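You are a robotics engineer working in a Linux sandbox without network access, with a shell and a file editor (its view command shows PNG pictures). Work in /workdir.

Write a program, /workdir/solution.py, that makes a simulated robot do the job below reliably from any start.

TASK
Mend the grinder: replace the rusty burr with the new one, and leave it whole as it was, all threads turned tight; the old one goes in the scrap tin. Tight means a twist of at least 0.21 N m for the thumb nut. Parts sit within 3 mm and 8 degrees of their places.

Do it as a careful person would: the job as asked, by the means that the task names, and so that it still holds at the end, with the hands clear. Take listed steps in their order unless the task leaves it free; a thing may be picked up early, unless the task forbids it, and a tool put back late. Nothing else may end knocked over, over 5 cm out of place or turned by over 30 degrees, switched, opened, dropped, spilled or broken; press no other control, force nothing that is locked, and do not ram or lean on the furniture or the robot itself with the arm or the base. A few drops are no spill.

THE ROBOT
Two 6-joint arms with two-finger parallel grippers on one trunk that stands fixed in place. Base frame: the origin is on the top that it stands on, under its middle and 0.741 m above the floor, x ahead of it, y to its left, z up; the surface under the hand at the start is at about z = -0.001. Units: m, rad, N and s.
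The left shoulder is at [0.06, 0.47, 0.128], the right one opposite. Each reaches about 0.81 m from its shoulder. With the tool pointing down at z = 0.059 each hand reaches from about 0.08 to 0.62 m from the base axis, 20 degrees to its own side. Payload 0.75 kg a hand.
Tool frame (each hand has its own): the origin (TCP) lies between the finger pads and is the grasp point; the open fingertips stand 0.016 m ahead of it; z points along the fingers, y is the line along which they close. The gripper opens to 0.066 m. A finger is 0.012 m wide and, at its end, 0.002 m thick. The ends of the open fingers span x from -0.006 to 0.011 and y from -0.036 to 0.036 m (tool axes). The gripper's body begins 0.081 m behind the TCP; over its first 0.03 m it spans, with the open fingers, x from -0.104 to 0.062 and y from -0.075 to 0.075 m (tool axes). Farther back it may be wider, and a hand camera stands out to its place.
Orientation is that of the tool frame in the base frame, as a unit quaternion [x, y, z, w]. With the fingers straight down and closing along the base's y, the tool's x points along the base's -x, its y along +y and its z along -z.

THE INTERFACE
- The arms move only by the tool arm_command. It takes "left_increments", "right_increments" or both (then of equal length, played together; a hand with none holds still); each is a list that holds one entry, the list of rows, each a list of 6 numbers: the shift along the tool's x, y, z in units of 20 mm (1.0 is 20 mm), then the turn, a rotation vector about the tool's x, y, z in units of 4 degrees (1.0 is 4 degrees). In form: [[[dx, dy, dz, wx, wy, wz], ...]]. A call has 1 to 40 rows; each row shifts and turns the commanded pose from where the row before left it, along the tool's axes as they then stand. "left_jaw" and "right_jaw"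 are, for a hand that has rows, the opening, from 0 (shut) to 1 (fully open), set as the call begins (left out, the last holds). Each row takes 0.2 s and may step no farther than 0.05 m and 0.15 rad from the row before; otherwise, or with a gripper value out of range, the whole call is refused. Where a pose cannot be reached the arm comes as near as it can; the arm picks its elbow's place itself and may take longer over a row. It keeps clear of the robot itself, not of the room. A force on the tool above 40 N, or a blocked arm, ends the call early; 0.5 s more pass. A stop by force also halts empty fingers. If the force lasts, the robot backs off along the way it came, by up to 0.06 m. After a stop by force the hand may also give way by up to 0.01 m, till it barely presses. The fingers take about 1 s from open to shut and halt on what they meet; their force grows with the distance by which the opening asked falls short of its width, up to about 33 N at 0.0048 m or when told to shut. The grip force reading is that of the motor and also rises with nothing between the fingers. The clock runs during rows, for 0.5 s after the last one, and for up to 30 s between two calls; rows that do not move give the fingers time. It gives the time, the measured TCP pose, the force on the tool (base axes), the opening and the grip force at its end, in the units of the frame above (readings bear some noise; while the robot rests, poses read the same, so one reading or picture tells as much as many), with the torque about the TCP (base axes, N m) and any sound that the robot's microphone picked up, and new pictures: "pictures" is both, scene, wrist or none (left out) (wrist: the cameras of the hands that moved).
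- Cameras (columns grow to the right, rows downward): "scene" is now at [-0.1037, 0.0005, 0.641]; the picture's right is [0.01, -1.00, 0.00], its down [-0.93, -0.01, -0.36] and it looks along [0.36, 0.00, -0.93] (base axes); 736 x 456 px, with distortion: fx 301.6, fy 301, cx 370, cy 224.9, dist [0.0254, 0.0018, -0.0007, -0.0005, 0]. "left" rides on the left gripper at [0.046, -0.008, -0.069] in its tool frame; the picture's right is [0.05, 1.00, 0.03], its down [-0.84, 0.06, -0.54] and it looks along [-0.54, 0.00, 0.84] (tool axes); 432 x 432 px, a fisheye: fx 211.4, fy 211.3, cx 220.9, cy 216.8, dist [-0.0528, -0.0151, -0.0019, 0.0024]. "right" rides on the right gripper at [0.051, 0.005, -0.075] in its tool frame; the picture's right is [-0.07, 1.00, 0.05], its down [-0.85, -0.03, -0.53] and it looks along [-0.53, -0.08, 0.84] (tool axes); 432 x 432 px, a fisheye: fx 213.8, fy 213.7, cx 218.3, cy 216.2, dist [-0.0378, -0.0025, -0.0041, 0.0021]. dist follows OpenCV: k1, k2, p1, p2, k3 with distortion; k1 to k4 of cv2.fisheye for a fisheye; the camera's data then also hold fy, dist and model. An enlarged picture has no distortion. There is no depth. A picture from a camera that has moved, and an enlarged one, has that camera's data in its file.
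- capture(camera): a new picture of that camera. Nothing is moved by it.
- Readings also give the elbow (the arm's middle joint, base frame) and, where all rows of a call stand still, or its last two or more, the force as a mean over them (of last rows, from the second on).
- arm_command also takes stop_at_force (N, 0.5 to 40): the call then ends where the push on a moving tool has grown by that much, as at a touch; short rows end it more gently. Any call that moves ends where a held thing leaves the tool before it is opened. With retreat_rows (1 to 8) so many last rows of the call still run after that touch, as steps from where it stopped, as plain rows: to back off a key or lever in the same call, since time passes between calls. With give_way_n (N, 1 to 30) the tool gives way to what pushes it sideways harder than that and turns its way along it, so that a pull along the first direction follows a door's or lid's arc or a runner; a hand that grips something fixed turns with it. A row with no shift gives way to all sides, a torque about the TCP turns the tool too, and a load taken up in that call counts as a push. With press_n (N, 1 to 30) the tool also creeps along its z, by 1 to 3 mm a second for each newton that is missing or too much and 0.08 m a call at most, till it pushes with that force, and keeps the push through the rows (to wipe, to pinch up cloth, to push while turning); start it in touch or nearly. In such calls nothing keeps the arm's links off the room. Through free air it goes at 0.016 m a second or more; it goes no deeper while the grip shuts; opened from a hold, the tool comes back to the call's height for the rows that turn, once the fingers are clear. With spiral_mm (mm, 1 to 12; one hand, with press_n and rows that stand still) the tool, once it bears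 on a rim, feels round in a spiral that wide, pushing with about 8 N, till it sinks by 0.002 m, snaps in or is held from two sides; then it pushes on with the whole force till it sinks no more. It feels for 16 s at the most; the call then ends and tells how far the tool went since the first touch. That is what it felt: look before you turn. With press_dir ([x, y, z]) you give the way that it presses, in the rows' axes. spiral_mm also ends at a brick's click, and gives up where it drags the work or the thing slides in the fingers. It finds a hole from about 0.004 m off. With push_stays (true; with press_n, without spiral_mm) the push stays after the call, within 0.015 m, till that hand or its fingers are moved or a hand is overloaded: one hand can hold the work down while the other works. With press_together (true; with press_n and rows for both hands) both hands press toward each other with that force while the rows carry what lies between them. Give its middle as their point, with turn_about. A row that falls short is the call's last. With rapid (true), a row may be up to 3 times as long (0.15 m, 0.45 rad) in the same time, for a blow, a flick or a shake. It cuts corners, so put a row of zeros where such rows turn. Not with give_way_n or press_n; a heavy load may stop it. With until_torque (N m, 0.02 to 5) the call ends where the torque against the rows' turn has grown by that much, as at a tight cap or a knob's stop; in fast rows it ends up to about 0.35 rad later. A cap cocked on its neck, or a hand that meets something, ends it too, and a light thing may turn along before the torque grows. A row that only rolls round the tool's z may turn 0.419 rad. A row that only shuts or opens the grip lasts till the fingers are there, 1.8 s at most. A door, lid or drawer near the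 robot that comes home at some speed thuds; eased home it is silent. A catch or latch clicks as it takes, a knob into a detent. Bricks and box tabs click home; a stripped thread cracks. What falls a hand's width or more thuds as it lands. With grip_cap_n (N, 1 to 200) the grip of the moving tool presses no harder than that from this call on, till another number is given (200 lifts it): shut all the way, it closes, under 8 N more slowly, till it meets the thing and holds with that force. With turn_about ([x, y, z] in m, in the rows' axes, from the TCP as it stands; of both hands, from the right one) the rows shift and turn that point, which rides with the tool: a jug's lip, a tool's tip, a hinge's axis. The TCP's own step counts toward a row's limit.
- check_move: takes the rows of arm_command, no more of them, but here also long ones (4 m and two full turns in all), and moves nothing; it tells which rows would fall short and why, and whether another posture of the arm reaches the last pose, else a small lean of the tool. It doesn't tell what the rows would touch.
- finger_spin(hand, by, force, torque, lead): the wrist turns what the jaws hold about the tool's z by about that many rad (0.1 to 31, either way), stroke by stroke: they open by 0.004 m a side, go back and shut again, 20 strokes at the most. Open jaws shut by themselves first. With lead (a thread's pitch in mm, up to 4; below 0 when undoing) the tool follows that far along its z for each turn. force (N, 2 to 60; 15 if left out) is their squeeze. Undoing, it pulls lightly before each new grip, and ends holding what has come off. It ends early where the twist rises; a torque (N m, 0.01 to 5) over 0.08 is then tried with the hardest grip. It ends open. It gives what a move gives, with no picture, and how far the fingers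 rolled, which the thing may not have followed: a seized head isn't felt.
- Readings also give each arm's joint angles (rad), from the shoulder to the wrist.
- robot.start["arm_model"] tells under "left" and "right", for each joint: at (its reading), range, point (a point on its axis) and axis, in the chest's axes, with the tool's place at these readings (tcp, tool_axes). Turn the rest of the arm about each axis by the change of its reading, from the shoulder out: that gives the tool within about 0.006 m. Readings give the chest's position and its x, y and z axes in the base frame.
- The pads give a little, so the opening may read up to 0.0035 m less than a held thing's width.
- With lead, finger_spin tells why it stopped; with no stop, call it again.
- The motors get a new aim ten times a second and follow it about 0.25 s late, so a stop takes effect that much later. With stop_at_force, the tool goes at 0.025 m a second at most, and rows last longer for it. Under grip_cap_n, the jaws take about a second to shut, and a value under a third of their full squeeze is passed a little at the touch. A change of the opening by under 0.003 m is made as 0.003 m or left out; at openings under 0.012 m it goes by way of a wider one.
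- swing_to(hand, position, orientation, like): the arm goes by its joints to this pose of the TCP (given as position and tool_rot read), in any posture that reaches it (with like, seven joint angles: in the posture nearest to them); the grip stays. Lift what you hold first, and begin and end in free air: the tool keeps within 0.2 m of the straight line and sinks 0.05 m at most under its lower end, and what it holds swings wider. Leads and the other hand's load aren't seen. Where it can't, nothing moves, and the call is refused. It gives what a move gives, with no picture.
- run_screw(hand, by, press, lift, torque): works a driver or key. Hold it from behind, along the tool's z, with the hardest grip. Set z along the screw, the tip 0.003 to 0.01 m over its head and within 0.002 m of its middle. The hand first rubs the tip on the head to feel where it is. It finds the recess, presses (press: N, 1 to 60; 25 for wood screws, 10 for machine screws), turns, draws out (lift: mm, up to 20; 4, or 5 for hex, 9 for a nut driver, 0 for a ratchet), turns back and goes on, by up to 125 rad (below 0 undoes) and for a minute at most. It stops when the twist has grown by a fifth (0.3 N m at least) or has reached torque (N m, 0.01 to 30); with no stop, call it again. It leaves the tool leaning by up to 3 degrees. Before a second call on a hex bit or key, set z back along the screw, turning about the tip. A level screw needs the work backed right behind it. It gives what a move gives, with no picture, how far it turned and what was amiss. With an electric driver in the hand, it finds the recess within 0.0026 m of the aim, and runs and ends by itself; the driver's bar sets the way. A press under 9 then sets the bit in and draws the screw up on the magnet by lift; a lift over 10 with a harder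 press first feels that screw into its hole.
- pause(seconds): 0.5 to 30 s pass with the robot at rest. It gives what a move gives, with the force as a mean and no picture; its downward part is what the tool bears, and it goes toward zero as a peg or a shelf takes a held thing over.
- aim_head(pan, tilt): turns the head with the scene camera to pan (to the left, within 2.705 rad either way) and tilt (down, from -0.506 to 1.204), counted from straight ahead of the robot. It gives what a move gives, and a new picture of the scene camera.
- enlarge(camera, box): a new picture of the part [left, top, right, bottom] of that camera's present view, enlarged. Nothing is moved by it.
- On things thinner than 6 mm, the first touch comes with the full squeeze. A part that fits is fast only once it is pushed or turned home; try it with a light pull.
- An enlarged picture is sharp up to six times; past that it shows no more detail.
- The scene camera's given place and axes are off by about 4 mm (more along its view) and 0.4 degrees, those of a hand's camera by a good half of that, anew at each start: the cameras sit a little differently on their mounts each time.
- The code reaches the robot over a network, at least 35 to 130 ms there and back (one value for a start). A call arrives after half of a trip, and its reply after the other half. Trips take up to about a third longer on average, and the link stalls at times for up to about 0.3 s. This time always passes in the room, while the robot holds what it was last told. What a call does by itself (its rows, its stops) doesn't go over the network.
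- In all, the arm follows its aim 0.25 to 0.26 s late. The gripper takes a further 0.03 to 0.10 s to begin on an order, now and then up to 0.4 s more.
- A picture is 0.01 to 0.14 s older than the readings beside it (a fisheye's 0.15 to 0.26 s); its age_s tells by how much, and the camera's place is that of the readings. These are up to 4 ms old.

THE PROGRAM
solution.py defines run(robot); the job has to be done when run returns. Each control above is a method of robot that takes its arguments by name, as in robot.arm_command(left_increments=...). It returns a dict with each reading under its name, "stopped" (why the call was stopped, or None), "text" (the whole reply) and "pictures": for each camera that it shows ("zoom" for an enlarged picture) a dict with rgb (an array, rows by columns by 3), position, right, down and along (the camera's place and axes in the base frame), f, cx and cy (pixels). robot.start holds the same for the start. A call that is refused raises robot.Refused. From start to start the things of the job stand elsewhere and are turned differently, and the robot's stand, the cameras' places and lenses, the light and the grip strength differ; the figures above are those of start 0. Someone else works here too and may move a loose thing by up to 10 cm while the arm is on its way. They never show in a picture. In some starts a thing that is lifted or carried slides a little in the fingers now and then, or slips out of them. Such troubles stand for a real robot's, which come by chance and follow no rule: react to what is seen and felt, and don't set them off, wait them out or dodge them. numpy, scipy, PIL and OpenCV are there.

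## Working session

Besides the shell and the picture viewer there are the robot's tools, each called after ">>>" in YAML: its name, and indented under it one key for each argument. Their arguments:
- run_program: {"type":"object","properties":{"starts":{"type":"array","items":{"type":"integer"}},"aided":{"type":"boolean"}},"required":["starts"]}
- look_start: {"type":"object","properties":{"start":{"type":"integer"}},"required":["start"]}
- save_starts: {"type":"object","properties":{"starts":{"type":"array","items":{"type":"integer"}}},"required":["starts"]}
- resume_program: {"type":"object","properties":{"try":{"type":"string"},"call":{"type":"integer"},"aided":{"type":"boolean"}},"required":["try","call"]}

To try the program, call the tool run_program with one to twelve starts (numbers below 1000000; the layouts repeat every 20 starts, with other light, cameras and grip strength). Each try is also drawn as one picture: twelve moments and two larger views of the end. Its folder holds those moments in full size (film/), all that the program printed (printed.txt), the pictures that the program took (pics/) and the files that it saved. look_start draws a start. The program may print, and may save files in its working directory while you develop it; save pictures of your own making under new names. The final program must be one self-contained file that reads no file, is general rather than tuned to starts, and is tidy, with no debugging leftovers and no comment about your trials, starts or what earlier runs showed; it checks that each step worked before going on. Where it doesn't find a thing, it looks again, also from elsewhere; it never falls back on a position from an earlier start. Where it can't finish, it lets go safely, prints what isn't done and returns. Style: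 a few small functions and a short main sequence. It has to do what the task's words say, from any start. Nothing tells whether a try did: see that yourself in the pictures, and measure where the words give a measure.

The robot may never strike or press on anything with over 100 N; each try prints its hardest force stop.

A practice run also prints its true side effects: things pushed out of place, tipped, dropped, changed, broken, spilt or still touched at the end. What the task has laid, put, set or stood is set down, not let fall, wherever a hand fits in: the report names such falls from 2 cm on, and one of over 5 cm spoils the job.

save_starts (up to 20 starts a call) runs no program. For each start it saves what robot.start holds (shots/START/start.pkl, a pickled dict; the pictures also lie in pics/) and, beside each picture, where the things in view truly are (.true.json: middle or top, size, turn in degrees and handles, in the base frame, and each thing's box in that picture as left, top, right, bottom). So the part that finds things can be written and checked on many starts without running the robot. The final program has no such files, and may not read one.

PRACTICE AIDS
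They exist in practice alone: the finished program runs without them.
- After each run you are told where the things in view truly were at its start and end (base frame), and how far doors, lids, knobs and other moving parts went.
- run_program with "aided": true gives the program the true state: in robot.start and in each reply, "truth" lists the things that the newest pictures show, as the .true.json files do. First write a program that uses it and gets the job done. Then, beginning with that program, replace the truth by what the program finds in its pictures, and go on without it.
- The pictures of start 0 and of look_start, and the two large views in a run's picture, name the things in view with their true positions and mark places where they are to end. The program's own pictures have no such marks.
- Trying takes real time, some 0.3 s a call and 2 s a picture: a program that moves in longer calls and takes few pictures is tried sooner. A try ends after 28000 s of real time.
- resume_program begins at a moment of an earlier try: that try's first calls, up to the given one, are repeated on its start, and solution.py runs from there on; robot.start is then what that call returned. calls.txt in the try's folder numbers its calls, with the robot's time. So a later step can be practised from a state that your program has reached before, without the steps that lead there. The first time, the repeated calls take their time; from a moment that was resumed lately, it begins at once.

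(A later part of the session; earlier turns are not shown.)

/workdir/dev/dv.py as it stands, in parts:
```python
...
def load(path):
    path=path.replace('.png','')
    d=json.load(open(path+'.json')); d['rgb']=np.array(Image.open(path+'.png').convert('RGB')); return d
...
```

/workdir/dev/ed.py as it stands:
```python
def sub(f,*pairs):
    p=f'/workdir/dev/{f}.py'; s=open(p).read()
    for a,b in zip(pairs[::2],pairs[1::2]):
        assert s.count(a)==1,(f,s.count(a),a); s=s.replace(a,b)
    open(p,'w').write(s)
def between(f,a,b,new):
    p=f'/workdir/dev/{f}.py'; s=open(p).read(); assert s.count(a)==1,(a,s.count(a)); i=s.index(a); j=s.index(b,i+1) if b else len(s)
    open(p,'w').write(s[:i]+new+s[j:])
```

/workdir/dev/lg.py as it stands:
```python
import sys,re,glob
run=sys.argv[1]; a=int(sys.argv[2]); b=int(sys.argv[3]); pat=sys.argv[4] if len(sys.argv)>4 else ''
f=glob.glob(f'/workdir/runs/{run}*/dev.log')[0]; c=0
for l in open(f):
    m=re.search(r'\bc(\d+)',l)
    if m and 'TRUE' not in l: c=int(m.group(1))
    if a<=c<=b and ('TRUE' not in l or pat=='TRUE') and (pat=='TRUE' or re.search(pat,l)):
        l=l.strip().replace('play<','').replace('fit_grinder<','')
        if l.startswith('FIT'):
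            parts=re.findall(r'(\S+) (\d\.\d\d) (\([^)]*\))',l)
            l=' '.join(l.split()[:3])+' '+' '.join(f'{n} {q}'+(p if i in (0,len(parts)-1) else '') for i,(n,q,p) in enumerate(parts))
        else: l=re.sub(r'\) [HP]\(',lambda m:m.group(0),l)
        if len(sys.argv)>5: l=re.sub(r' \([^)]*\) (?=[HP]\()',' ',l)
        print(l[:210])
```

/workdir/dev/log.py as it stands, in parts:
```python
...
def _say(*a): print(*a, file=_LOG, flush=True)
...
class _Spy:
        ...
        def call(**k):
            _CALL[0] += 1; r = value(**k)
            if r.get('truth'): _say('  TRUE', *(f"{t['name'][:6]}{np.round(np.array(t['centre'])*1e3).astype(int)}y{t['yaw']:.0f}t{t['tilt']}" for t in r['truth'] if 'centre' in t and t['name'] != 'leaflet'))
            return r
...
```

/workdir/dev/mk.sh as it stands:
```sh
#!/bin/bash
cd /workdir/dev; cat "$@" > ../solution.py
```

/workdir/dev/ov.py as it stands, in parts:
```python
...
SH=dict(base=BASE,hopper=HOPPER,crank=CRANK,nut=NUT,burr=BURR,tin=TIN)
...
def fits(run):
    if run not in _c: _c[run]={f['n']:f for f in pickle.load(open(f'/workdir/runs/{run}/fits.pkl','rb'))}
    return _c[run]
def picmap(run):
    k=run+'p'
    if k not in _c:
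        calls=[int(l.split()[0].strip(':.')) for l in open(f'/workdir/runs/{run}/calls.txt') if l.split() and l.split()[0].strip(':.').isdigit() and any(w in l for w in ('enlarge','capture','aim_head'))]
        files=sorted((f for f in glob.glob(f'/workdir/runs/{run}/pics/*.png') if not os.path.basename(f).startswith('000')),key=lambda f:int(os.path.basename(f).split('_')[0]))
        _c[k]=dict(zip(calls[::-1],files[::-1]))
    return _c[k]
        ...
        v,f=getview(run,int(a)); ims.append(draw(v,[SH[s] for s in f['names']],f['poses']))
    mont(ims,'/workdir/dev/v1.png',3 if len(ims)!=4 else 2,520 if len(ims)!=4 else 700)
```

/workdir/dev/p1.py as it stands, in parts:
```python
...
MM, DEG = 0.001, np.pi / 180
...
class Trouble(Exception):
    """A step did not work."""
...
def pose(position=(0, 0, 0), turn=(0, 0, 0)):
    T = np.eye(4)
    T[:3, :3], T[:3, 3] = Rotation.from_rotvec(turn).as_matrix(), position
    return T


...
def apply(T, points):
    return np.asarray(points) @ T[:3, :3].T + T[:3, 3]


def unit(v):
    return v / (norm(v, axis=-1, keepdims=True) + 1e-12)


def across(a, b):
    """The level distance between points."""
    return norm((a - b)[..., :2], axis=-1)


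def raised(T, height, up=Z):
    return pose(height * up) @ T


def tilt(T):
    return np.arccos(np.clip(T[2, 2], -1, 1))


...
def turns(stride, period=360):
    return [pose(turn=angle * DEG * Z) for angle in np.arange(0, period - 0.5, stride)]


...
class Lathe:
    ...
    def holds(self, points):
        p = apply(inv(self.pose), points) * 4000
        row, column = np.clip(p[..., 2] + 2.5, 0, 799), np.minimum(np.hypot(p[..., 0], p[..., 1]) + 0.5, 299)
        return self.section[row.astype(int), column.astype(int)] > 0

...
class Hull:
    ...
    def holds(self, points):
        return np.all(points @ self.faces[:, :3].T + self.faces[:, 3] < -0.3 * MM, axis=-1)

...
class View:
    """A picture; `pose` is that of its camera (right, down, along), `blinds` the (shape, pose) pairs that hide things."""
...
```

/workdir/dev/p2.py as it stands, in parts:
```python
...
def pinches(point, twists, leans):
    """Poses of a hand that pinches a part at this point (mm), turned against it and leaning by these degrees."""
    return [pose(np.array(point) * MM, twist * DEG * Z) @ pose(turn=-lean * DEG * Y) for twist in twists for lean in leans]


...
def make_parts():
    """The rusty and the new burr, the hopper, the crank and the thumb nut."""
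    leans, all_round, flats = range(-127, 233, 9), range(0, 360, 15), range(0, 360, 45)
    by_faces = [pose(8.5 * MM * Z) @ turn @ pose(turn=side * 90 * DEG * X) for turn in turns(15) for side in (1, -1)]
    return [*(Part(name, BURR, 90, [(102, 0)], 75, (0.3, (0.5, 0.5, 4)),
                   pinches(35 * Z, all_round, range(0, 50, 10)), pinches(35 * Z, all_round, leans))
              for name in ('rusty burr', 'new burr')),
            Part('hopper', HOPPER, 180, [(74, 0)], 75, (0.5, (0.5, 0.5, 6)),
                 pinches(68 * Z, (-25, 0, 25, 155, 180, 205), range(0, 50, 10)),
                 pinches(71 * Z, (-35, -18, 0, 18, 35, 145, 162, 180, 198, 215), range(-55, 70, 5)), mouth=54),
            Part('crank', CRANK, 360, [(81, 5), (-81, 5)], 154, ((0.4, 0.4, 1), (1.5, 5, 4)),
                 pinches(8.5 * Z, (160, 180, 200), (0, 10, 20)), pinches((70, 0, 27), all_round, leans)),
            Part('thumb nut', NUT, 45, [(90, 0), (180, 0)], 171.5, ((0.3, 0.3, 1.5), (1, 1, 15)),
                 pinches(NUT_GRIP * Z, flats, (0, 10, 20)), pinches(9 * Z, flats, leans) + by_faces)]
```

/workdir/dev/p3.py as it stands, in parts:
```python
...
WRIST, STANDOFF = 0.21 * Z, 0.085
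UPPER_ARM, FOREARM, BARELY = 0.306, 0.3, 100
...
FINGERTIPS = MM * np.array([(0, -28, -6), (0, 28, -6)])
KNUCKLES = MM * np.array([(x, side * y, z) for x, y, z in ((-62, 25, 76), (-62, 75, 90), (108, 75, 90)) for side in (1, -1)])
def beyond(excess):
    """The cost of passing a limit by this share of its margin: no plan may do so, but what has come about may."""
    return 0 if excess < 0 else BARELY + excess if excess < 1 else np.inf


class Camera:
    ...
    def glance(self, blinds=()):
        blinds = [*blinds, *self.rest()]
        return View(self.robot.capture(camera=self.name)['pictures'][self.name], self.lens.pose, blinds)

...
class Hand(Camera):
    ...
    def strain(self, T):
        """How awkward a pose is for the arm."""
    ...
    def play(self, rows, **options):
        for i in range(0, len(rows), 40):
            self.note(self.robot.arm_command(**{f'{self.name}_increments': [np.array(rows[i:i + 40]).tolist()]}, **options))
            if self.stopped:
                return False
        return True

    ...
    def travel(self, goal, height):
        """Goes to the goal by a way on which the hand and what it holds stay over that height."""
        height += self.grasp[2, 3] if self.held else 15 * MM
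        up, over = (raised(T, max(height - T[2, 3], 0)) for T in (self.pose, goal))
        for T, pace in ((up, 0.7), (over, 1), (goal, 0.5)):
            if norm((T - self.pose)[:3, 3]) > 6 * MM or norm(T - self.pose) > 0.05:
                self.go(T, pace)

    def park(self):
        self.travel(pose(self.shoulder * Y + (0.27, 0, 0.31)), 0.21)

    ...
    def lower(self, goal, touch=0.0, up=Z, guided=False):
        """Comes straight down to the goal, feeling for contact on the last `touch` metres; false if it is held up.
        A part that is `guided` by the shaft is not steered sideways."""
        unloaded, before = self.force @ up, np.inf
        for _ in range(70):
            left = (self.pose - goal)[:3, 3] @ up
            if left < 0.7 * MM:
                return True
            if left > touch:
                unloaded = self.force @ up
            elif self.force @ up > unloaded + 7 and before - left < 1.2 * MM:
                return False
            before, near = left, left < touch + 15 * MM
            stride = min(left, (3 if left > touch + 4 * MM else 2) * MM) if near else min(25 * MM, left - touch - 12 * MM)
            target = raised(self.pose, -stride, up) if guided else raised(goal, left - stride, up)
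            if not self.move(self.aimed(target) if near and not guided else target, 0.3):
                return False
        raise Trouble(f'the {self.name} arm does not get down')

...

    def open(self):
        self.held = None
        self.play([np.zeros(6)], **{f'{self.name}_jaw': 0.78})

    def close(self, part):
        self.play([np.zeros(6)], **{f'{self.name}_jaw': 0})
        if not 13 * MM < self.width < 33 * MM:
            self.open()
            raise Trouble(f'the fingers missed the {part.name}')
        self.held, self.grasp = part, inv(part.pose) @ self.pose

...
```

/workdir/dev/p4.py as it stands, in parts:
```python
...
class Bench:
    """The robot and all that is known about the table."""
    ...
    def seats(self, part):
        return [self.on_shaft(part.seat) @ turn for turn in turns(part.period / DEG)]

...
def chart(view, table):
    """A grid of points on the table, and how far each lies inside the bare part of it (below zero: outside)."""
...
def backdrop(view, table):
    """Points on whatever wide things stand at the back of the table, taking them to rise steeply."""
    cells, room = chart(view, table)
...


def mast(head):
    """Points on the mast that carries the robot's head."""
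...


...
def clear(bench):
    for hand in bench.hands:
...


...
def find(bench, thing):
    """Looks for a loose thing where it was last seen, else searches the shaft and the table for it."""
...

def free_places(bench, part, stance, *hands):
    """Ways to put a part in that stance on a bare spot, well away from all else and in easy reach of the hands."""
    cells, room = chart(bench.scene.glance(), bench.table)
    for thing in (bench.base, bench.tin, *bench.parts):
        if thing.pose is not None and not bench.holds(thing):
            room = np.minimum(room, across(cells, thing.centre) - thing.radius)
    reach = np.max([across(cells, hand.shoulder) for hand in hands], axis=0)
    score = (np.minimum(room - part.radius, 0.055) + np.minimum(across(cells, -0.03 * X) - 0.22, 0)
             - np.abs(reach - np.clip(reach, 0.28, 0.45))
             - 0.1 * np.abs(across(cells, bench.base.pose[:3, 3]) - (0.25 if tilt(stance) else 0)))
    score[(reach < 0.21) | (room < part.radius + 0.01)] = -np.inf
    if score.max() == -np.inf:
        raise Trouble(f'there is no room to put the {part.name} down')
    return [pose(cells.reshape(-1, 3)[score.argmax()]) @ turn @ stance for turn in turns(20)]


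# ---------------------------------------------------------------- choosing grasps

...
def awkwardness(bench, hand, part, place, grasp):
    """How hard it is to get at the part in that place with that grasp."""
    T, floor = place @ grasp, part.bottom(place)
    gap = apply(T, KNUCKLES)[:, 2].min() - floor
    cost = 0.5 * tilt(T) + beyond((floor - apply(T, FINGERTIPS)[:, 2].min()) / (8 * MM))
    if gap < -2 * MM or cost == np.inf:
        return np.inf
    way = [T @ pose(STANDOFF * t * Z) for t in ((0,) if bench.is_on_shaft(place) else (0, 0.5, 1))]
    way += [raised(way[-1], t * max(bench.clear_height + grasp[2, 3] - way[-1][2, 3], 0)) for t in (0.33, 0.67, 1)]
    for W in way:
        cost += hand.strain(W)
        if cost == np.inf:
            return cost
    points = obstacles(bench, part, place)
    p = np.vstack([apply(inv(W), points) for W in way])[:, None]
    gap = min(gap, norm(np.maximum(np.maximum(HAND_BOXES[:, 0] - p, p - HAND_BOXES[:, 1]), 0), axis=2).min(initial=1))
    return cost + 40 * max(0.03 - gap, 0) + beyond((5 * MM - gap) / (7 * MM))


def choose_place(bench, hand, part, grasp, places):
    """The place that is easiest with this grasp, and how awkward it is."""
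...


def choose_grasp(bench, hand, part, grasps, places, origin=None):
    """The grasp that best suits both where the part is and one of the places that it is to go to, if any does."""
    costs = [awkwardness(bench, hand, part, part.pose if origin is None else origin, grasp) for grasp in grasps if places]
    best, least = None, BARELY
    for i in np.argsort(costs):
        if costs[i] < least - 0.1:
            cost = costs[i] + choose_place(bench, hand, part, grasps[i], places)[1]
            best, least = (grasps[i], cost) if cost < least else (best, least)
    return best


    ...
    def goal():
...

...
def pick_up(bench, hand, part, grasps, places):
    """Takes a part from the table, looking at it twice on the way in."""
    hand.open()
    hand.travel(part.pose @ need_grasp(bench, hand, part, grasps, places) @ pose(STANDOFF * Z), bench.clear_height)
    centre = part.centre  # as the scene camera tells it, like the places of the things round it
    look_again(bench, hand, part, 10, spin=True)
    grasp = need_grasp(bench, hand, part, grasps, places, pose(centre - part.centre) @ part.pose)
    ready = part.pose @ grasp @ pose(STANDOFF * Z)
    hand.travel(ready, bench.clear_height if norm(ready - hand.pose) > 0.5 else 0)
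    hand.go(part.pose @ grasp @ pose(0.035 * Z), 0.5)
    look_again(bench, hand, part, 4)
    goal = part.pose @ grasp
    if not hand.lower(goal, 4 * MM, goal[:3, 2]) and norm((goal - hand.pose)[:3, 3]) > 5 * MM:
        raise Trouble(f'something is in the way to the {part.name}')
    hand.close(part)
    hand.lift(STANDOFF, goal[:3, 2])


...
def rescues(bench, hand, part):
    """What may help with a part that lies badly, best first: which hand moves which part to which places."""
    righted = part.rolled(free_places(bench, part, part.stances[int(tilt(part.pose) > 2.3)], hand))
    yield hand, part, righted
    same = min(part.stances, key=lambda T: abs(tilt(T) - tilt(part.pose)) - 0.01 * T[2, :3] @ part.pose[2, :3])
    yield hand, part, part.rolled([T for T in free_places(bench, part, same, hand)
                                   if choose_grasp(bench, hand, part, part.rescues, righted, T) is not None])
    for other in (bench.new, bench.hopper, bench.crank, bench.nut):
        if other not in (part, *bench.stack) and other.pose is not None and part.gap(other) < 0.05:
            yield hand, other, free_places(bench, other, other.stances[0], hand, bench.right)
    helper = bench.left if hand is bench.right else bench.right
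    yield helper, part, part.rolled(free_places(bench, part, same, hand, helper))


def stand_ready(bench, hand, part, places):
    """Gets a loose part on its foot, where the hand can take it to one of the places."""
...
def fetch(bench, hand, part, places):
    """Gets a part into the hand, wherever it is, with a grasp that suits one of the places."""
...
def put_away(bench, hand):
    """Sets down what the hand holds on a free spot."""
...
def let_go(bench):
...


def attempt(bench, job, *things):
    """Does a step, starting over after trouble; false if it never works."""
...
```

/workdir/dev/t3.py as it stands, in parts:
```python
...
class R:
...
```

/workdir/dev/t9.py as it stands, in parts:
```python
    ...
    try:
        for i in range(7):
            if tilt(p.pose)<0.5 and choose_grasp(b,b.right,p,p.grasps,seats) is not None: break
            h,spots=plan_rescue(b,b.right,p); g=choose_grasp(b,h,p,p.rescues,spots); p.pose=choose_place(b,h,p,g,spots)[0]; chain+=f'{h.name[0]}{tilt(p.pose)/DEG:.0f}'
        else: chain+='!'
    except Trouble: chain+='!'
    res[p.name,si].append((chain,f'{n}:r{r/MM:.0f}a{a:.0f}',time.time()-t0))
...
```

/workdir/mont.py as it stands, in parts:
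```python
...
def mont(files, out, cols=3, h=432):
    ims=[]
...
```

```bash
cd /workdir/dev && cat > drop.py <<'E'


def run(robot):
    import os
    bench = Bench(robot); rng = np.random.default_rng(int.from_bytes(os.urandom(4), 'big')); attempt(bench, survey)
    def tries(job, n=3):
        for _ in range(n):
            try:
                clear(bench); job(); return True
            except bench.troubles as t: print(str(t)[:70], end='; ')
        return False
    for part in (bench.nut, bench.nut, bench.crank, bench.hopper, bench.new, bench.old):
        hand = bench.left if part is bench.old else bench.right
        def get():
            find(bench, part); fetch(bench, hand, part, free_places(bench, part, part.stances[0], hand))
        def drop():
            hand.park(); place = choose_place(bench, hand, part, hand.grasp, free_places(bench, part, part.stances[0], hand))[0]
            T = raised(place, rng.uniform(0.05, 0.1)) @ hand.grasp
            for _ in range(200):
                G = T @ pose(turn=unit(rng.normal(size=3) * (1, 0.5, 0)) * 0.95)
                if hand.strain(G) < BARELY and apply(G, KNUCKLES)[:, 2].min() > bench.table + 0.05 and (G[:3, 2] - T[:3, 2]) @ (T - bench.base.pose)[:3, 3] > 0 and G[0, 2] < 0.2 and across(apply(G, WRIST), 0 * X) > 0.2: break
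            else: G = raised(T, 0.1)
            hand.travel(G, bench.clear_height); hand.open(); part.pose = None; _say('DROP', part.name, f'c{_CALL[0]}')
        def ready():
            if hand.held: put_away(bench, hand)
            find(bench, part); print(f't{tilt(part.pose)/DEG:.0f}', end=' '); stand_ready(bench, hand, part, bench.seats(part))
        print(f'\n{part.name}:', end=' ')
        if not tries(get): continue
        if not tries(drop, 1): let_go(bench); continue
        print(f'c{_CALL[0]}', end=' '); print('OK' if tries(ready) else 'FAIL', end='')
        attempt(bench, let_go)
    print()
E
./mk.sh p1.py p2.py p3.py p4.py drop.py log.py
```

```text
(no output)
```

>>> run_program:
  starts: [0,1,4,7,9,12,13,19]
  aided: true

```text
start 0: the program ran to its end; ended at 1505 s after 1046 calls; force stops 0; side effects: none; picture: runs/025_start0/film.png
truly, at the start (base frame, m): new burr middle [0.245, -0.106, 0.021], turned -53.0 degrees; brass hopper middle [0.181, 0.019, 0.113], turned -87.0 degrees; grinder handle middle [0.183, -0.014, 0.169], turned -87.0 degrees; thumb nut middle [0.181, 0.019, 0.173], turned 83.0 degrees; rusty burr middle [0.181, 0.019, 0.096], turned -87.0 degrees; scrap tin top [0.112, 0.29, 0.003], turned -56.0 degrees; scrap tin middle [0.112, 0.29, 0.013], turned -56.0 degrees; leaflet middle [0.478, -0.184, 0.132], turned -101.0 degrees
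truly, at the end (base frame, m): new burr middle [0.316, -0.125, 0.021], turned -66.0 degrees; brass hopper middle [0.351, -0.514, 0.038], turned 69.0 degrees; grinder handle middle [-0.062, -0.206, 0.017], turned 77.0 degrees; thumb nut middle [0.134, -0.136, 0.008], turned -124.0 degrees; rusty burr middle [0.396, 0.166, 0.021], turned -60.0 degrees; scrap tin top [0.112, 0.29, 0.003], turned -56.0 degrees; scrap tin middle [0.112, 0.29, 0.013], turned -56.0 degrees; leaflet middle [0.48, -0.185, 0.132], turned -102.0 degrees

thumb nut: c97 t91 [c204] the right hand cannot get at the thumb nut; t91 OK
thumb nut: c359 t1 OK
crank: c403 t81 OK
hopper: c623 t74 OK
new burr: c758 t102 OK
rusty burr: c923 t103 [c1029] the rusty burr slipped out of the fingers; t0 OK
real 2499s cpu 636s

start 1: the program ran to its end; ended at 1238 s after 899 calls; force stops 0; side effects: spicemill burr old was dropped, not set down; picture: runs/025_start1/film.png
truly, at the start (base frame, m): new burr middle [0.084, -0.23, 0.022], turned 156.0 degrees; brass hopper middle [0.172, -0.098, 0.114], turned -90.0 degrees; grinder handle middle [0.172, -0.132, 0.17], turned -90.0 degrees; thumb nut middle [0.172, -0.098, 0.174], turned 143.0 degrees; rusty burr middle [0.172, -0.098, 0.097], turned -90.0 degrees; scrap tin top [0.118, 0.096, 0.004], turned -91.0 degrees; leaflet middle [0.401, -0.227, 0.133], turned -95.0 degrees
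truly, at the end (base frame, m): new burr middle [0.262, -0.169, 0.015], turned 173.0 degrees; brass hopper middle [0.443, -0.65, 0.036], turned -152.0 degrees; grinder handle middle [-0.097, -0.211, 0.018], turned -40.0 degrees; thumb nut middle [-0.014, -0.28, 0.008], turned 4.0 degrees; rusty burr middle [0.309, -0.03, 0.015], turned 36.0 degrees; scrap tin top [0.118, 0.096, 0.004], turned -91.0 degrees; leaflet middle [0.402, -0.227, 0.133], turned -95.0 degrees

thumb nut: c112 t0 OK
thumb nut: c164 t0 OK
crank: c209 t81 OK
hopper: c382 t75 [c400] no hand can get at the hopper; t75 [c404] no hand can get at the hopper; t75 [c408] no hand can get at the hopper; FAIL
new burr: c451 t108 [c581] no hand can get at the new burr; t108 [c710] no hand can get at the new burr; [c838] the new burr is nowhere to be seen; FAIL
rusty burr: c871 t102 [c891] no hand can get at the rusty burr; t102 [c895] no hand can get at the rusty burr; t102 [c899] no hand can get at the rusty burr; FAIL
real 1956s cpu 420s

start 4: the program ran to its end; ended at 1196 s after 886 calls; force stops 0; side effects: none; picture: runs/025_start4/film.png
truly, at the start (base frame, m): new burr middle [0.135, -0.167, 0.022], turned 141.0 degrees; brass hopper middle [0.216, -0.067, 0.114], turned -84.0 degrees; grinder handle middle [0.219, -0.101, 0.171], turned -84.0 degrees; thumb nut middle [0.216, -0.067, 0.173], turned -84.0 degrees; rusty burr middle [0.216, -0.067, 0.097], turned -84.0 degrees; scrap tin top [0.303, 0.194, 0.004], turned -121.0 degrees; leaflet middle [0.442, -0.202, 0.132], turned -79.0 degrees; scrap tin middle [0.303, 0.194, 0.014], turned -121.0 degrees
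truly, at the end (base frame, m): new burr middle [0.367, -0.545, 0.015], turned -16.0 degrees; brass hopper middle [0.002, -0.232, 0.039], turned -63.0 degrees; grinder handle middle [0.261, -0.243, 0.013], turned 14.0 degrees; thumb nut middle [0.308, -0.111, 0.014], turned 32.0 degrees; rusty burr middle [0.153, 0.093, 0.022], turned -54.0 degrees; scrap tin top [0.303, 0.194, 0.004], turned -121.0 degrees; leaflet middle [0.442, -0.202, 0.132], turned -79.0 degrees; scrap tin middle [0.303, 0.194, 0.014], turned -121.0 degrees

thumb nut: c98 t0 OK
thumb nut: c143 t90 [c278] no hand can get at the thumb nut; t90 [c407] no hand can get at the thumb nut; t90 [c540] no hand can get at the thumb nut; FAIL
crank: c567 t81 [c585] no hand can get at the crank; t81 [c589] no hand can get at the crank; t81 [c593] no hand can get at the crank; FAIL
hopper: c624 t1 OK
new burr: c684 t103 [c702] no hand can get at the new burr; t103 [c706] no hand can get at the new burr; t103 [c710] no hand can get at the new burr; FAIL
rusty burr: c743 t102 OK
real 1793s cpu 361s

start 7: the program ran to its end; ended at 1529 s after 1119 calls; force stops 1, the hardest at 48 N; side effects: none; picture: runs/025_start7/film.png
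truly, at the start (base frame, m): new burr middle [0.223, -0.089, 0.013], turned -138.0 degrees; brass hopper middle [0.331, -0.108, 0.105], turned -86.0 degrees; grinder handle middle [0.333, -0.142, 0.16], turned -86.0 degrees; thumb nut middle [0.331, -0.108, 0.166], turned 179.0 degrees; rusty burr middle [0.331, -0.108, 0.088], turned -86.0 degrees; scrap tin top [0.234, 0.152, -0.005], turned -93.0 degrees; leaflet middle [0.544, -0.388, 0.123], turned -98.0 degrees
truly, at the end (base frame, m): 

thumb nut: c92 t1 OK
thumb nut: c138 t0 OK
crank: c274 t80 OK
hopper: c384 t75 OK
new burr: c501 [c629] the new burr is nowhere to be seen; [c759] the new burr is nowhere to be seen; [c887] the new burr is nowhere to be seen; FAIL
rusty burr: c920 t102 OK
real 2174s cpu 426s

start 9: the program ran to its end; ended at 1703 s after 1258 calls; force stops 1, the hardest at 49 N; side effects: spicemill crank was dropped, not set down; spicemill nut was dropped, not set down; picture: runs/025_start9/film.png
truly, at the start (base frame, m): new burr middle [0.248, -0.194, 0.019], turned -35.0 degrees; brass hopper middle [0.323, -0.072, 0.111], turned -95.0 degrees; grinder handle middle [0.32, -0.105, 0.168], turned -95.0 degrees; thumb nut middle [0.323, -0.072, 0.17], turned -95.0 degrees; rusty burr middle [0.323, -0.072, 0.094], turned -95.0 degrees; scrap tin top [0.315, 0.206, 0.001], turned -121.0 degrees; leaflet middle [0.504, -0.321, 0.129], turned -86.0 degrees; scrap tin middle [0.315, 0.206, 0.011], turned -121.0 degrees
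truly, at the end (base frame, m): new burr middle [0.341, -0.508, 0.012], turned -123.0 degrees; brass hopper middle [0.065, -0.227, 0.036], turned -89.0 degrees; grinder handle middle [0.287, -0.322, 0.015], turned -17.0 degrees; thumb nut middle [0.224, -0.222, 0.005], turned -91.0 degrees; rusty burr middle [0.195, 0.054, 0.019], turned -80.0 degrees; scrap tin top [0.315, 0.206, 0.001], turned -121.0 degrees; leaflet middle [0.504, -0.321, 0.129], turned -86.0 degrees; scrap tin middle [0.315, 0.206, 0.011], turned -121.0 degrees

thumb nut: c104 t0 OK
thumb nut: c151 t179 OK
crank: c437 t81 [c531] something is in the way to the crank; t81 [c616] the right arm does not get down; t81 OK
hopper: c753 t0 OK
new burr: [c832] the new burr slipped out of the fingers; c907 t102 [c1161] no hand can get at the new burr; t103 [c1165] no hand can get at the new burr; t103 [c1169] no hand can get at the new burr; FAIL
rusty burr: [c1193] the rusty burr slipped out of the fingers; c1242 t0 OK
real 2147s cpu 330s

start 12: the program ran to its end; ended at 2348 s after 1603 calls; force stops 0; side effects: none; picture: runs/025_start12/film.png
truly, at the start (base frame, m): new burr middle [0.068, -0.196, 0.012], turned 13.0 degrees; brass hopper middle [0.149, 0.002, 0.104], turned -87.0 degrees; grinder handle middle [0.15, -0.031, 0.161], turned -87.0 degrees; thumb nut middle [0.149, 0.002, 0.164], turned -87.0 degrees; rusty burr middle [0.149, 0.002, 0.087], turned -87.0 degrees; scrap tin top [0.183, 0.158, -0.006], turned -96.0 degrees; scrap tin middle [0.183, 0.158, 0.004], turned -96.0 degrees; leaflet middle [0.434, -0.321, 0.123], turned -98.0 degrees
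truly, at the end (base frame, m): new burr middle [0.0, -0.144, 0.005], turned 74.0 degrees; brass hopper middle [0.291, -0.079, 0.027], turned -127.0 degrees; grinder handle middle [-0.085, -0.286, 0.004], turned 3.0 degrees; thumb nut middle [0.182, -0.175, -0.001], turned -135.0 degrees; rusty burr middle [0.337, 0.266, 0.012], turned -117.0 degrees; scrap tin top [0.183, 0.158, -0.006], turned -96.0 degrees; leaflet middle [0.434, -0.321, 0.123], turned -98.0 degrees

thumb nut: c106 t92 [c180] no hand can get at the thumb nut; t91 OK
thumb nut: c515 t0 OK
crank: c559 [c688] the crank is nowhere to be seen; [c816] the crank is nowhere to be seen; [c944] the crank is nowhere to be seen; FAIL
hopper: c975 t74 [c994] no hand can get at the hopper; t74 [c998] no hand can get at the hopper; t74 [c1002] no hand can get at the hopper; FAIL
new burr: c1047 t106 [c1178] no hand can get at the new burr; [c1306] the new burr is nowhere to be seen; [c1434] the new burr is nowhere to be seen; FAIL
rusty burr: c1468 t103 OK
real 3707s cpu 1251s

start 13: the program ran to its end; ended at 1015 s after 681 calls; force stops 0; side effects: none; picture: runs/025_start13/film.png
truly, at the start (base frame, m): new burr middle [0.036, -0.104, 0.021], turned 175.0 degrees; brass hopper middle [0.214, 0.006, 0.113], turned -92.0 degrees; grinder handle middle [0.213, -0.028, 0.17], turned -92.0 degrees; thumb nut middle [0.214, 0.006, 0.172], turned -92.0 degrees; rusty burr middle [0.214, 0.006, 0.096], turned -92.0 degrees; scrap tin top [0.232, 0.164, 0.003], turned -122.0 degrees; scrap tin middle [0.232, 0.164, 0.013], turned -122.0 degrees; leaflet middle [0.537, -0.196, 0.131], turned -94.0 degrees
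truly, at the end (base frame, m): new burr middle [-0.058, -0.264, 0.021], turned -159.0 degrees; brass hopper middle [0.32, -0.158, 0.035], turned 87.0 degrees; grinder handle middle [0.137, -0.199, 0.017], turned -101.0 degrees; thumb nut middle [0.272, -0.28, 0.007], turned 60.0 degrees; rusty burr middle [0.077, 0.198, 0.014], turned -140.0 degrees; scrap tin top [0.232, 0.164, 0.003], turned -122.0 degrees; leaflet middle [0.537, -0.196, 0.131], turned -94.0 degrees; scrap tin middle [0.232, 0.164, 0.013], turned -122.0 degrees

thumb nut: c91 t0 OK
thumb nut: c138 t1 OK
crank: c180 t2 OK
hopper: c283 t74 [c423] no hand can get at the hopper; t74 [c427] no hand can get at the hopper; t74 [c431] no hand can get at the hopper; FAIL
new burr: c474 t1 OK
rusty burr: c520 t102 [c658] the left hand cannot get at the rusty burr; t102 [c668] the left hand cannot get at the rusty burr; t102 [c678] the left hand cannot get at the rusty burr; FAIL
real 1407s cpu 252s

start 19: the program ran to its end; ended at 2043 s after 1358 calls; force stops 0; side effects: none; picture: runs/025_start19/film.png
truly, at the start (base frame, m): new burr middle [0.252, -0.204, 0.015], turned 130.0 degrees; brass hopper middle [0.344, -0.056, 0.107], turned -95.0 degrees; grinder handle middle [0.341, -0.091, 0.162], turned -95.0 degrees; thumb nut middle [0.344, -0.056, 0.169], turned -165.0 degrees; rusty burr middle [0.344, -0.056, 0.09], turned -95.0 degrees; scrap tin top [0.233, 0.223, -0.003], turned -131.0 degrees; leaflet middle [0.516, -0.315, 0.126], turned -87.0 degrees; scrap tin middle [0.233, 0.223, 0.007], turned -131.0 degrees
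truly, at the end (base frame, m): new burr middle [0.218, -0.207, 0.015], turned -155.0 degrees; brass hopper middle [0.056, -0.309, 0.029], turned -37.0 degrees; grinder handle middle [0.317, -0.264, 0.001], turned -114.0 degrees; thumb nut middle [0.163, -0.101, 0.001], turned 24.0 degrees; rusty burr middle [0.194, 0.028, 0.015], turned -91.0 degrees; scrap tin top [0.233, 0.223, -0.003], turned -131.0 degrees; leaflet middle [0.516, -0.315, 0.126], turned -87.0 degrees; scrap tin middle [0.233, 0.223, 0.007], turned -131.0 degrees

thumb nut: c79 t179 OK
thumb nut: c359 t91 OK
crank: c606 t0 [c743] the crank is not where it should be; t0 [c881] the crank is not where it should be; t1 [c1017] the crank is not where it should be; FAIL
hopper: c1050 t74 [c1069] no hand can get at the hopper; t74 [c1073] no hand can get at the hopper; t74 [c1077] no hand can get at the hopper; FAIL
new burr: c1121 t102 OK
rusty burr: c1342 t0 OK
real 3240s cpu 1039s
```

```bash
cd /workdir/dev && cat > sc.py <<'E'
"""sc.py RUN call... : the scene capture at or before that call"""
from ov import *
ims=[]
for a in sys.argv[1:]:
    if '_' in a: run=a; continue
    pm=picmap(run); k=max(c for c,f in pm.items() if c<=int(a) and 'scene' in f); im=np.ascontiguousarray(load(pm[k])['rgb'][20:400,130:736])
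    cv2.putText(im,f'{run[9:]}:{k}',(5,25),0,0.8,(0,0,255),2); ims.append(im)
mont(ims,'/workdir/dev/v1.png',3,330)
E
python3 sc.py 025_start1 899 025_start4 710 025_start7 887 025_start9 1169 025_start12 1434 025_start13 678 025_start19 1077
```

```text
(no output)
```

View /workdir/dev/v1.png

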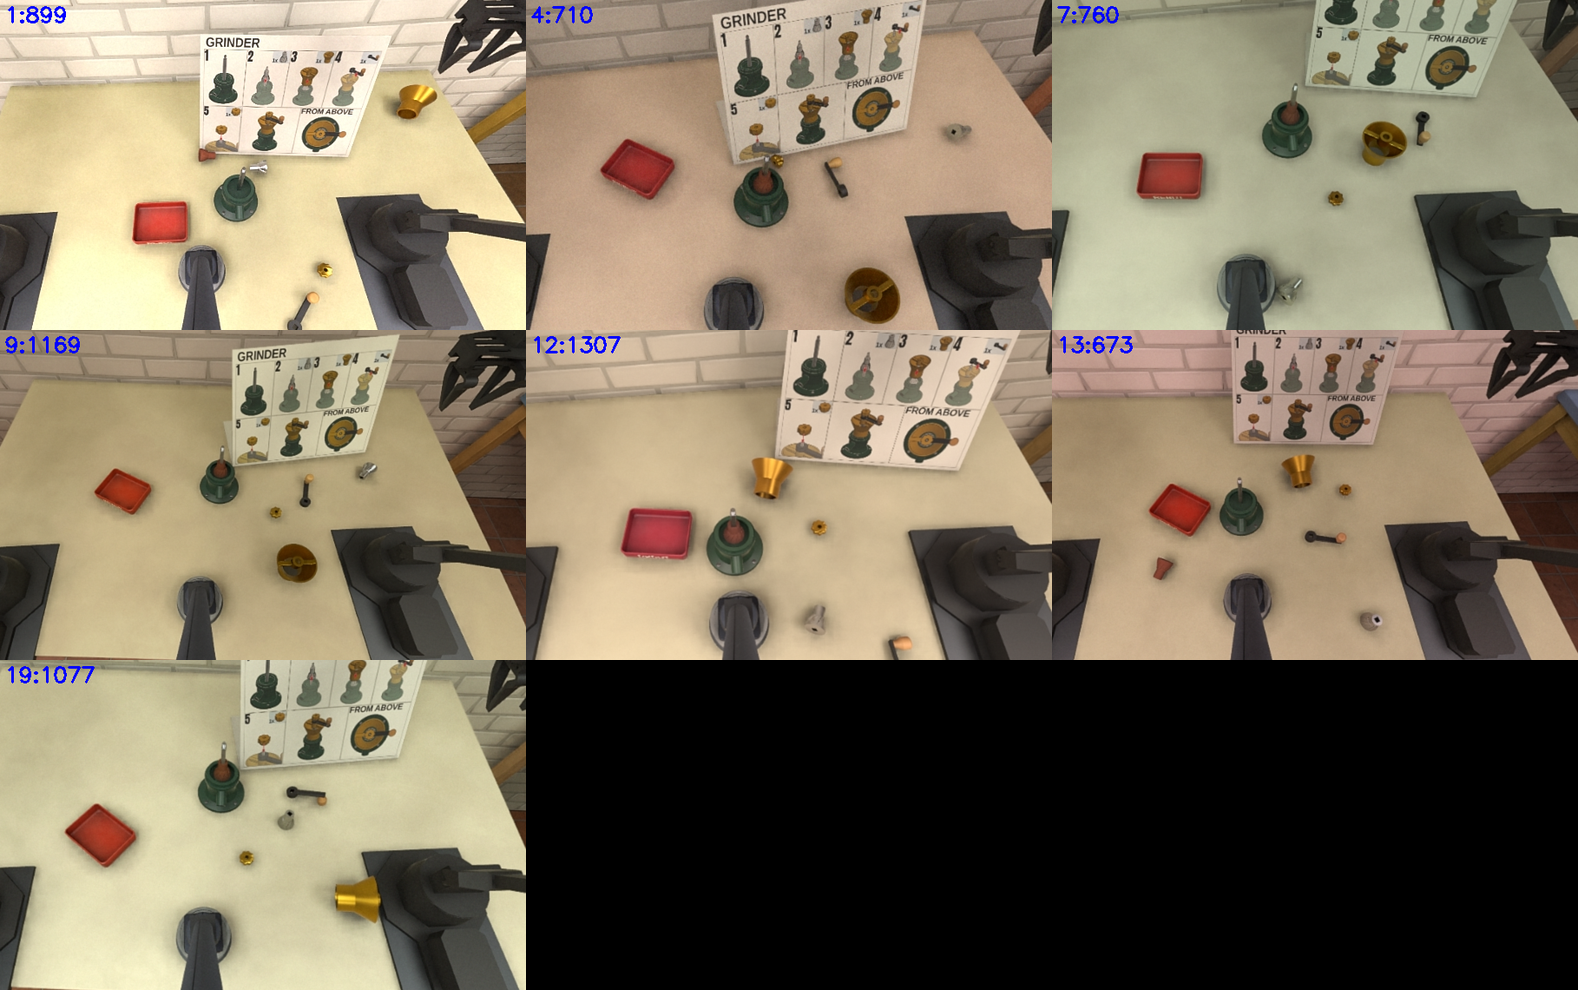

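```bash
cd /workdir && grep -h "stopped" runs/025_start{7,9}/dev.log | grep -v "feel\|left the tool" | cut -c1-210; python3 dev/lg.py 025_start9 505 531 '' | cut -c1-150 | sed 's/ H([^)]*)//' | awk 'NR<6 || NR%3==0'; cd dev; export OMP_NUM_THREADS=1; cat > t15.py <<'E'
from ov import *
from t3 import R
import dv
def rebuild(run,call):
    n=int(run.split('start')[1])%20; r=R(n); pm=picmap(run); F=fits(run); b=Bench(r)
    k=max(c for c,f in pm.items() if c<=call and 'scene' in f); b.scene.lens=View(load(pm[8]))
    b.base.pose=[f['guesses'][0] for f in F.values() if 'locate' in f['who']][0]
    b.fixtures=np.vstack([backdrop(View(load(pm[8])),b.table),mast(b.scene.lens.pose[:3,3])])
    r.start=dict(r.start,pictures=dict(scene=load(pm[k])))
    for p in (b.new,b.hopper,b.crank,b.nut):
        c=[f for f in F.values() if f['call']<=call and 'sight' in f['who'] and SH[f['names'][0]] is p.shape and f['shares'][0]>0.65]
        if c: p.pose=c[-1]['poses'][0]
    return b
if __name__=='__main__':
  for run,call,name in (('025_start4',710,'new'),('025_start9',1169,'new'),('025_start4',593,'crank')):
    b=rebuild(run,call); p=getattr(b,name); h=b.right; print(run,p.pose[:3,3],p.pose[:3,2])
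    f=lambda: sum(awkwardness(b,h,p,p.pose,g)<BARELY for g in p.rescues)
    print(f(),[(x[0].name,x[1].name,len(x[2]),x[2][0][:3,3] if x[2] else '') for x in rescues(b,h,p)]); b.fixtures=b.fixtures[:0]; print(f())
E
python3 t15.py
```

```text
c203 t300 r play<move<lower (344.8,-240.9,-0.8|h-77.9 t-1.8,20.3) H(131.8,-1.5,9.5|h8.2 t-1.8,20.3) F[-4 -2  4] M-0.07 w50.4 stopped in row 1 (right hand): the force on the tool passed its limit 
c531 t771 r play<move<lower (8.3,-217.4,10.7|h-84.9 t21.4,16.9) H(181.1,-301.6,15.4|h10.4 t21.4,16.9) F[ 0 -2  7] M0.19 w50.5 stopped in row 1 (right hand): the force on the tool passed its limit 
c505 t734 r rest<look<sight (19.5,-203.8,66.3|h86.1 t9.7,8.9) F[ 0  1 -5] M-0.07 w51.6
FIT163 c506 sight<look_again<set_down crank 0.81(0.7,1.6,0.7|h-1.0 t0.5,0.7)
c507 t737 r move<go (20.6,-203.0,225.3|h86.6 t9.7,8.9) F[-1  1 -4] M-0.04 w51.6
c508 t742 r move<go (267.0,-470.9,305.5|h0.2 t1.8,1.4) F[-5  1 -5] M0.04 w51.6
c509 t742 r move<go (270.2,-472.1,309.3|h-0.5 t0.5,0.2) F[ 0  0 -5] M0.04 w51.6
FIT164 c510 sight<find<stand_ready crank 0.82(-1.5,0.2,-1.4|h0.2 t-0.1,-0.4)
c514 t755 r move<go (1.5,-237.6,87.3|h-89.6 t4.8,18.8) F[-2  0  3] M-0.02 w51.6
c517 t758 r move<go (-12.3,-245.0,80.5|h-86.1 t18.2,16.3) F[ 4 -4 -2] M0.01 w51.6
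c520 t761 r rest<look<sight (-5.6,-222.1,43.9|h-85.0 t18.5,16.9) F[-1 -1  4] M-0.13 w51.6
c523 t764 r move<lower (6.6,-220.0,18.6|h-85.8 t20.6,16.1) F[0 1 3] M0.00 w51.6
c526 t767 r move<lower (8.3,-217.5,10.9|h-84.9 t21.7,16.5) F[-2 -4 14] M-0.01 w51.0
c529 t769 r move<lower (8.1,-217.5,10.5|h-85.1 t21.3,17.0) F[ -3 -16  29] M0.32 w50.2
TROUBLE c531 something is in the way to the crank
025_start4 [ 0.3608 -0.5227  0.0037] [ 0.25   -0.9432 -0.2189]
32 [('right', 'new burr', 18, array([ 0.11  , -0.192 , -0.0152])), ('right', 'new burr', 0, ''), ('left', 'new burr', 144, array([0.162 , 0.1295, 0.0042]))]
39
025_start9 [ 0.3594 -0.5174  0.0155] [-0.6643  0.715  -0.2177]
21 [('right', 'new burr', 18, array([ 0.15  , -0.124 , -0.0047])), ('right', 'new burr', 0, ''), ('left', 'new burr', 144, array([0.15  , 0.0215, 0.0148]))]
33
025_start4 [ 0.2241 -0.2344 -0.0018] [ 0.2637 -0.9522  0.1544]
0 [('right', 'crank', 18, array([-0.0233, -0.196 , -0.0152])), ('right', 'crank', 14, array([-0.0434, -0.1837, -0.0014])), ('left', 'crank', 18, array([ 0.0926,  0.1443, -0.0014]))]
33
```

```bash
cd /workdir/dev && export OMP_NUM_THREADS=1; python3 - <<'E'
from ed import *
sub('p3','''            if left > touch:
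                unloaded = self.force @ up
            elif self.force @ up > unloaded + 7 and before - left < 1.2 * MM:
                return False
''','''            if self.force @ up > (18 if left > touch else unloaded + 7) and before - left < 1.2 * MM:
                return False
            if left > touch:
                unloaded = self.force @ up
''','''    def open(self):
        self.held = None
        self.play([np.zeros(6)], **{f'{self.name}_jaw': 0.78})
''','''    def open(self, wide=False):
        self.held = None
        self.play([np.zeros(6)], **{f'{self.name}_jaw': 1 if wide else 0.78})
''','''        self.play([np.zeros(6)], **{f'{self.name}_jaw': 0})
        if not 13 * MM < self.width < 33 * MM:''','''        opening = self.width
        self.play([np.zeros(6)], **{f'{self.name}_jaw': 0})
        if not 13 * MM < self.width < (33 if opening < 60 * MM else 58) * MM:''')
sub('p2',"leans, all_round, flats = range(-127, 233, 9),","leans, all_round, flats = range(-140, 141, 7),","pinches(9 * Z, flats, leans)","pinches(9 * Z, flats, range(-127, 233, 9))",
 "range(-55, 70, 5)), mouth=54)","range(-55, 70, 5))\n                 + pinches(24 * Z, all_round, (-110, -100, -90, 90, 100, 110)), mouth=54)")
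between('p4','def free_places','# ---------------------------------------------------------------- choosing','''def free_places(bench, part, stance, *hands, spots=1):
    """Ways to put a part in that stance on bare spots, well away from all else and in easy reach of the hands."""
    cells, room = chart(bench.scene.glance(), bench.table)
    for thing in (bench.base, bench.tin, *bench.parts):
        if thing.pose is not None and not bench.holds(thing):
            room = np.minimum(room, across(cells, thing.centre) - thing.radius)
    reach = np.max([across(cells, hand.shoulder) for hand in hands], axis=0)
    score = (np.minimum(room - part.radius, 0.055) + np.minimum(across(cells, -0.03 * X) - 0.22, 0)
             - np.abs(reach - np.clip(reach, 0.28, 0.45)) - 0.1 * across(cells, bench.base.centre))
    score[(reach < 0.21) | (room < part.radius + 0.01)] = -np.inf
    places = []
    for _ in range(spots):
        if score.max() > -np.inf:
            spot = cells.reshape(-1, 3)[score.argmax()]
            places += [pose(spot) @ turn @ stance for turn in turns(20)]
            score[across(cells, spot) < 0.08] = -np.inf
    if not places:
        raise Trouble(f'there is no room to put the {part.name} down')
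    return places


''')
sub('p4','int(tilt(part.pose) > 2.3)], hand))','int(tilt(part.pose) > 2.3)], hand, spots=3))','free_places(bench, part, same, hand)\n','free_places(bench, part, same, hand, spots=3)[::2]\n',
'''    cost = 0.5 * tilt(T) + beyond((floor - apply(T, FINGERTIPS)[:, 2].min()) / (8 * MM))
''','''    tips = apply(T, FINGERTIPS)[:, 2].min() - floor
    cost = 0.5 * tilt(T) + 100 * max(8 * MM - tips, 0) + beyond(-tips / (8 * MM))
''','''def choose_grasp(bench, hand, part, grasps, places, origin=None):''','''def choose_grasp(bench, hand, part, grasps, places, origin=None, least=BARELY):''',
'''    best, least = None, BARELY
''','''    best = None
''','pose(centre - part.centre) @ part.pose)','pose(centre - part.centre) @ part.pose, np.inf)',
'''on the way in."""
    hand.open()
''','''on the way in."""
    hand.open(wide=part is bench.hopper and tilt(part.pose) > 0.5)
''','hand.lower(goal, 4 * MM, goal[:3, 2]) and norm((goal - hand.pose)[:3, 3]) > 5 * MM','hand.lower(goal, 6 * MM, goal[:3, 2]) and norm((goal - hand.pose)[:3, 3]) > 7 * MM')
E
sed -i 's/for i in range(7):/for i in range(7):/; s/h,spots=plan_rescue(b,b.right,p); /h,_,spots=next((x for x in rescues(b,b.right,p) if x[1] is p and choose_grasp(b,x[0],p,p.rescues,x[2]) is not None)); /; s/except Trouble: chain/except (Trouble,StopIteration): chain/' t9.py
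(python3 t9.py 0 200 3 > /tmp/a0 & python3 t9.py 1 200 012 > /tmp/a1; wait; cat /tmp/a0 /tmp/a1);  ./mk.sh p1.py p2.py p3.py p4.py log.py
```

```text
('thumb nut', np.int64(0)) max 15s {'!': 1, 'r0': 3, '': 1} ['1:r108a-105']
('thumb nut', np.int64(1)) max 6s {'!': 4, 'r90r0': 5, 'r0': 1} ['17:r96a-103', '1:r133a18', '13:r149a-103', '2:r95a-66']
('thumb nut', np.int64(2)) max 34s {'r180r90r90r0': 3, 'r90r90r0': 5, '!': 1} ['15:r109a62']
('crank', np.int64(0)) max 2s {'r0': 3, '': 2} []
('crank', np.int64(1)) max 15s {'r0': 1, 'r81r0': 3, '!': 3} ['7:r116a61', '11:r115a19', '13:r105a-89']
('crank', np.int64(2)) max 14s {'r0': 6, 'r81r0': 3} []
('hopper', np.int64(0)) max 0s {'': 4} []
('hopper', np.int64(1)) max 9s {'r0': 9, 'r74r0': 2} []
('rusty burr', np.int64(0)) max 0s {'': 7} []
('rusty burr', np.int64(1)) max 8s {'r0': 2, 'r102r0': 2, '!': 1} ['14:r162a29']
```

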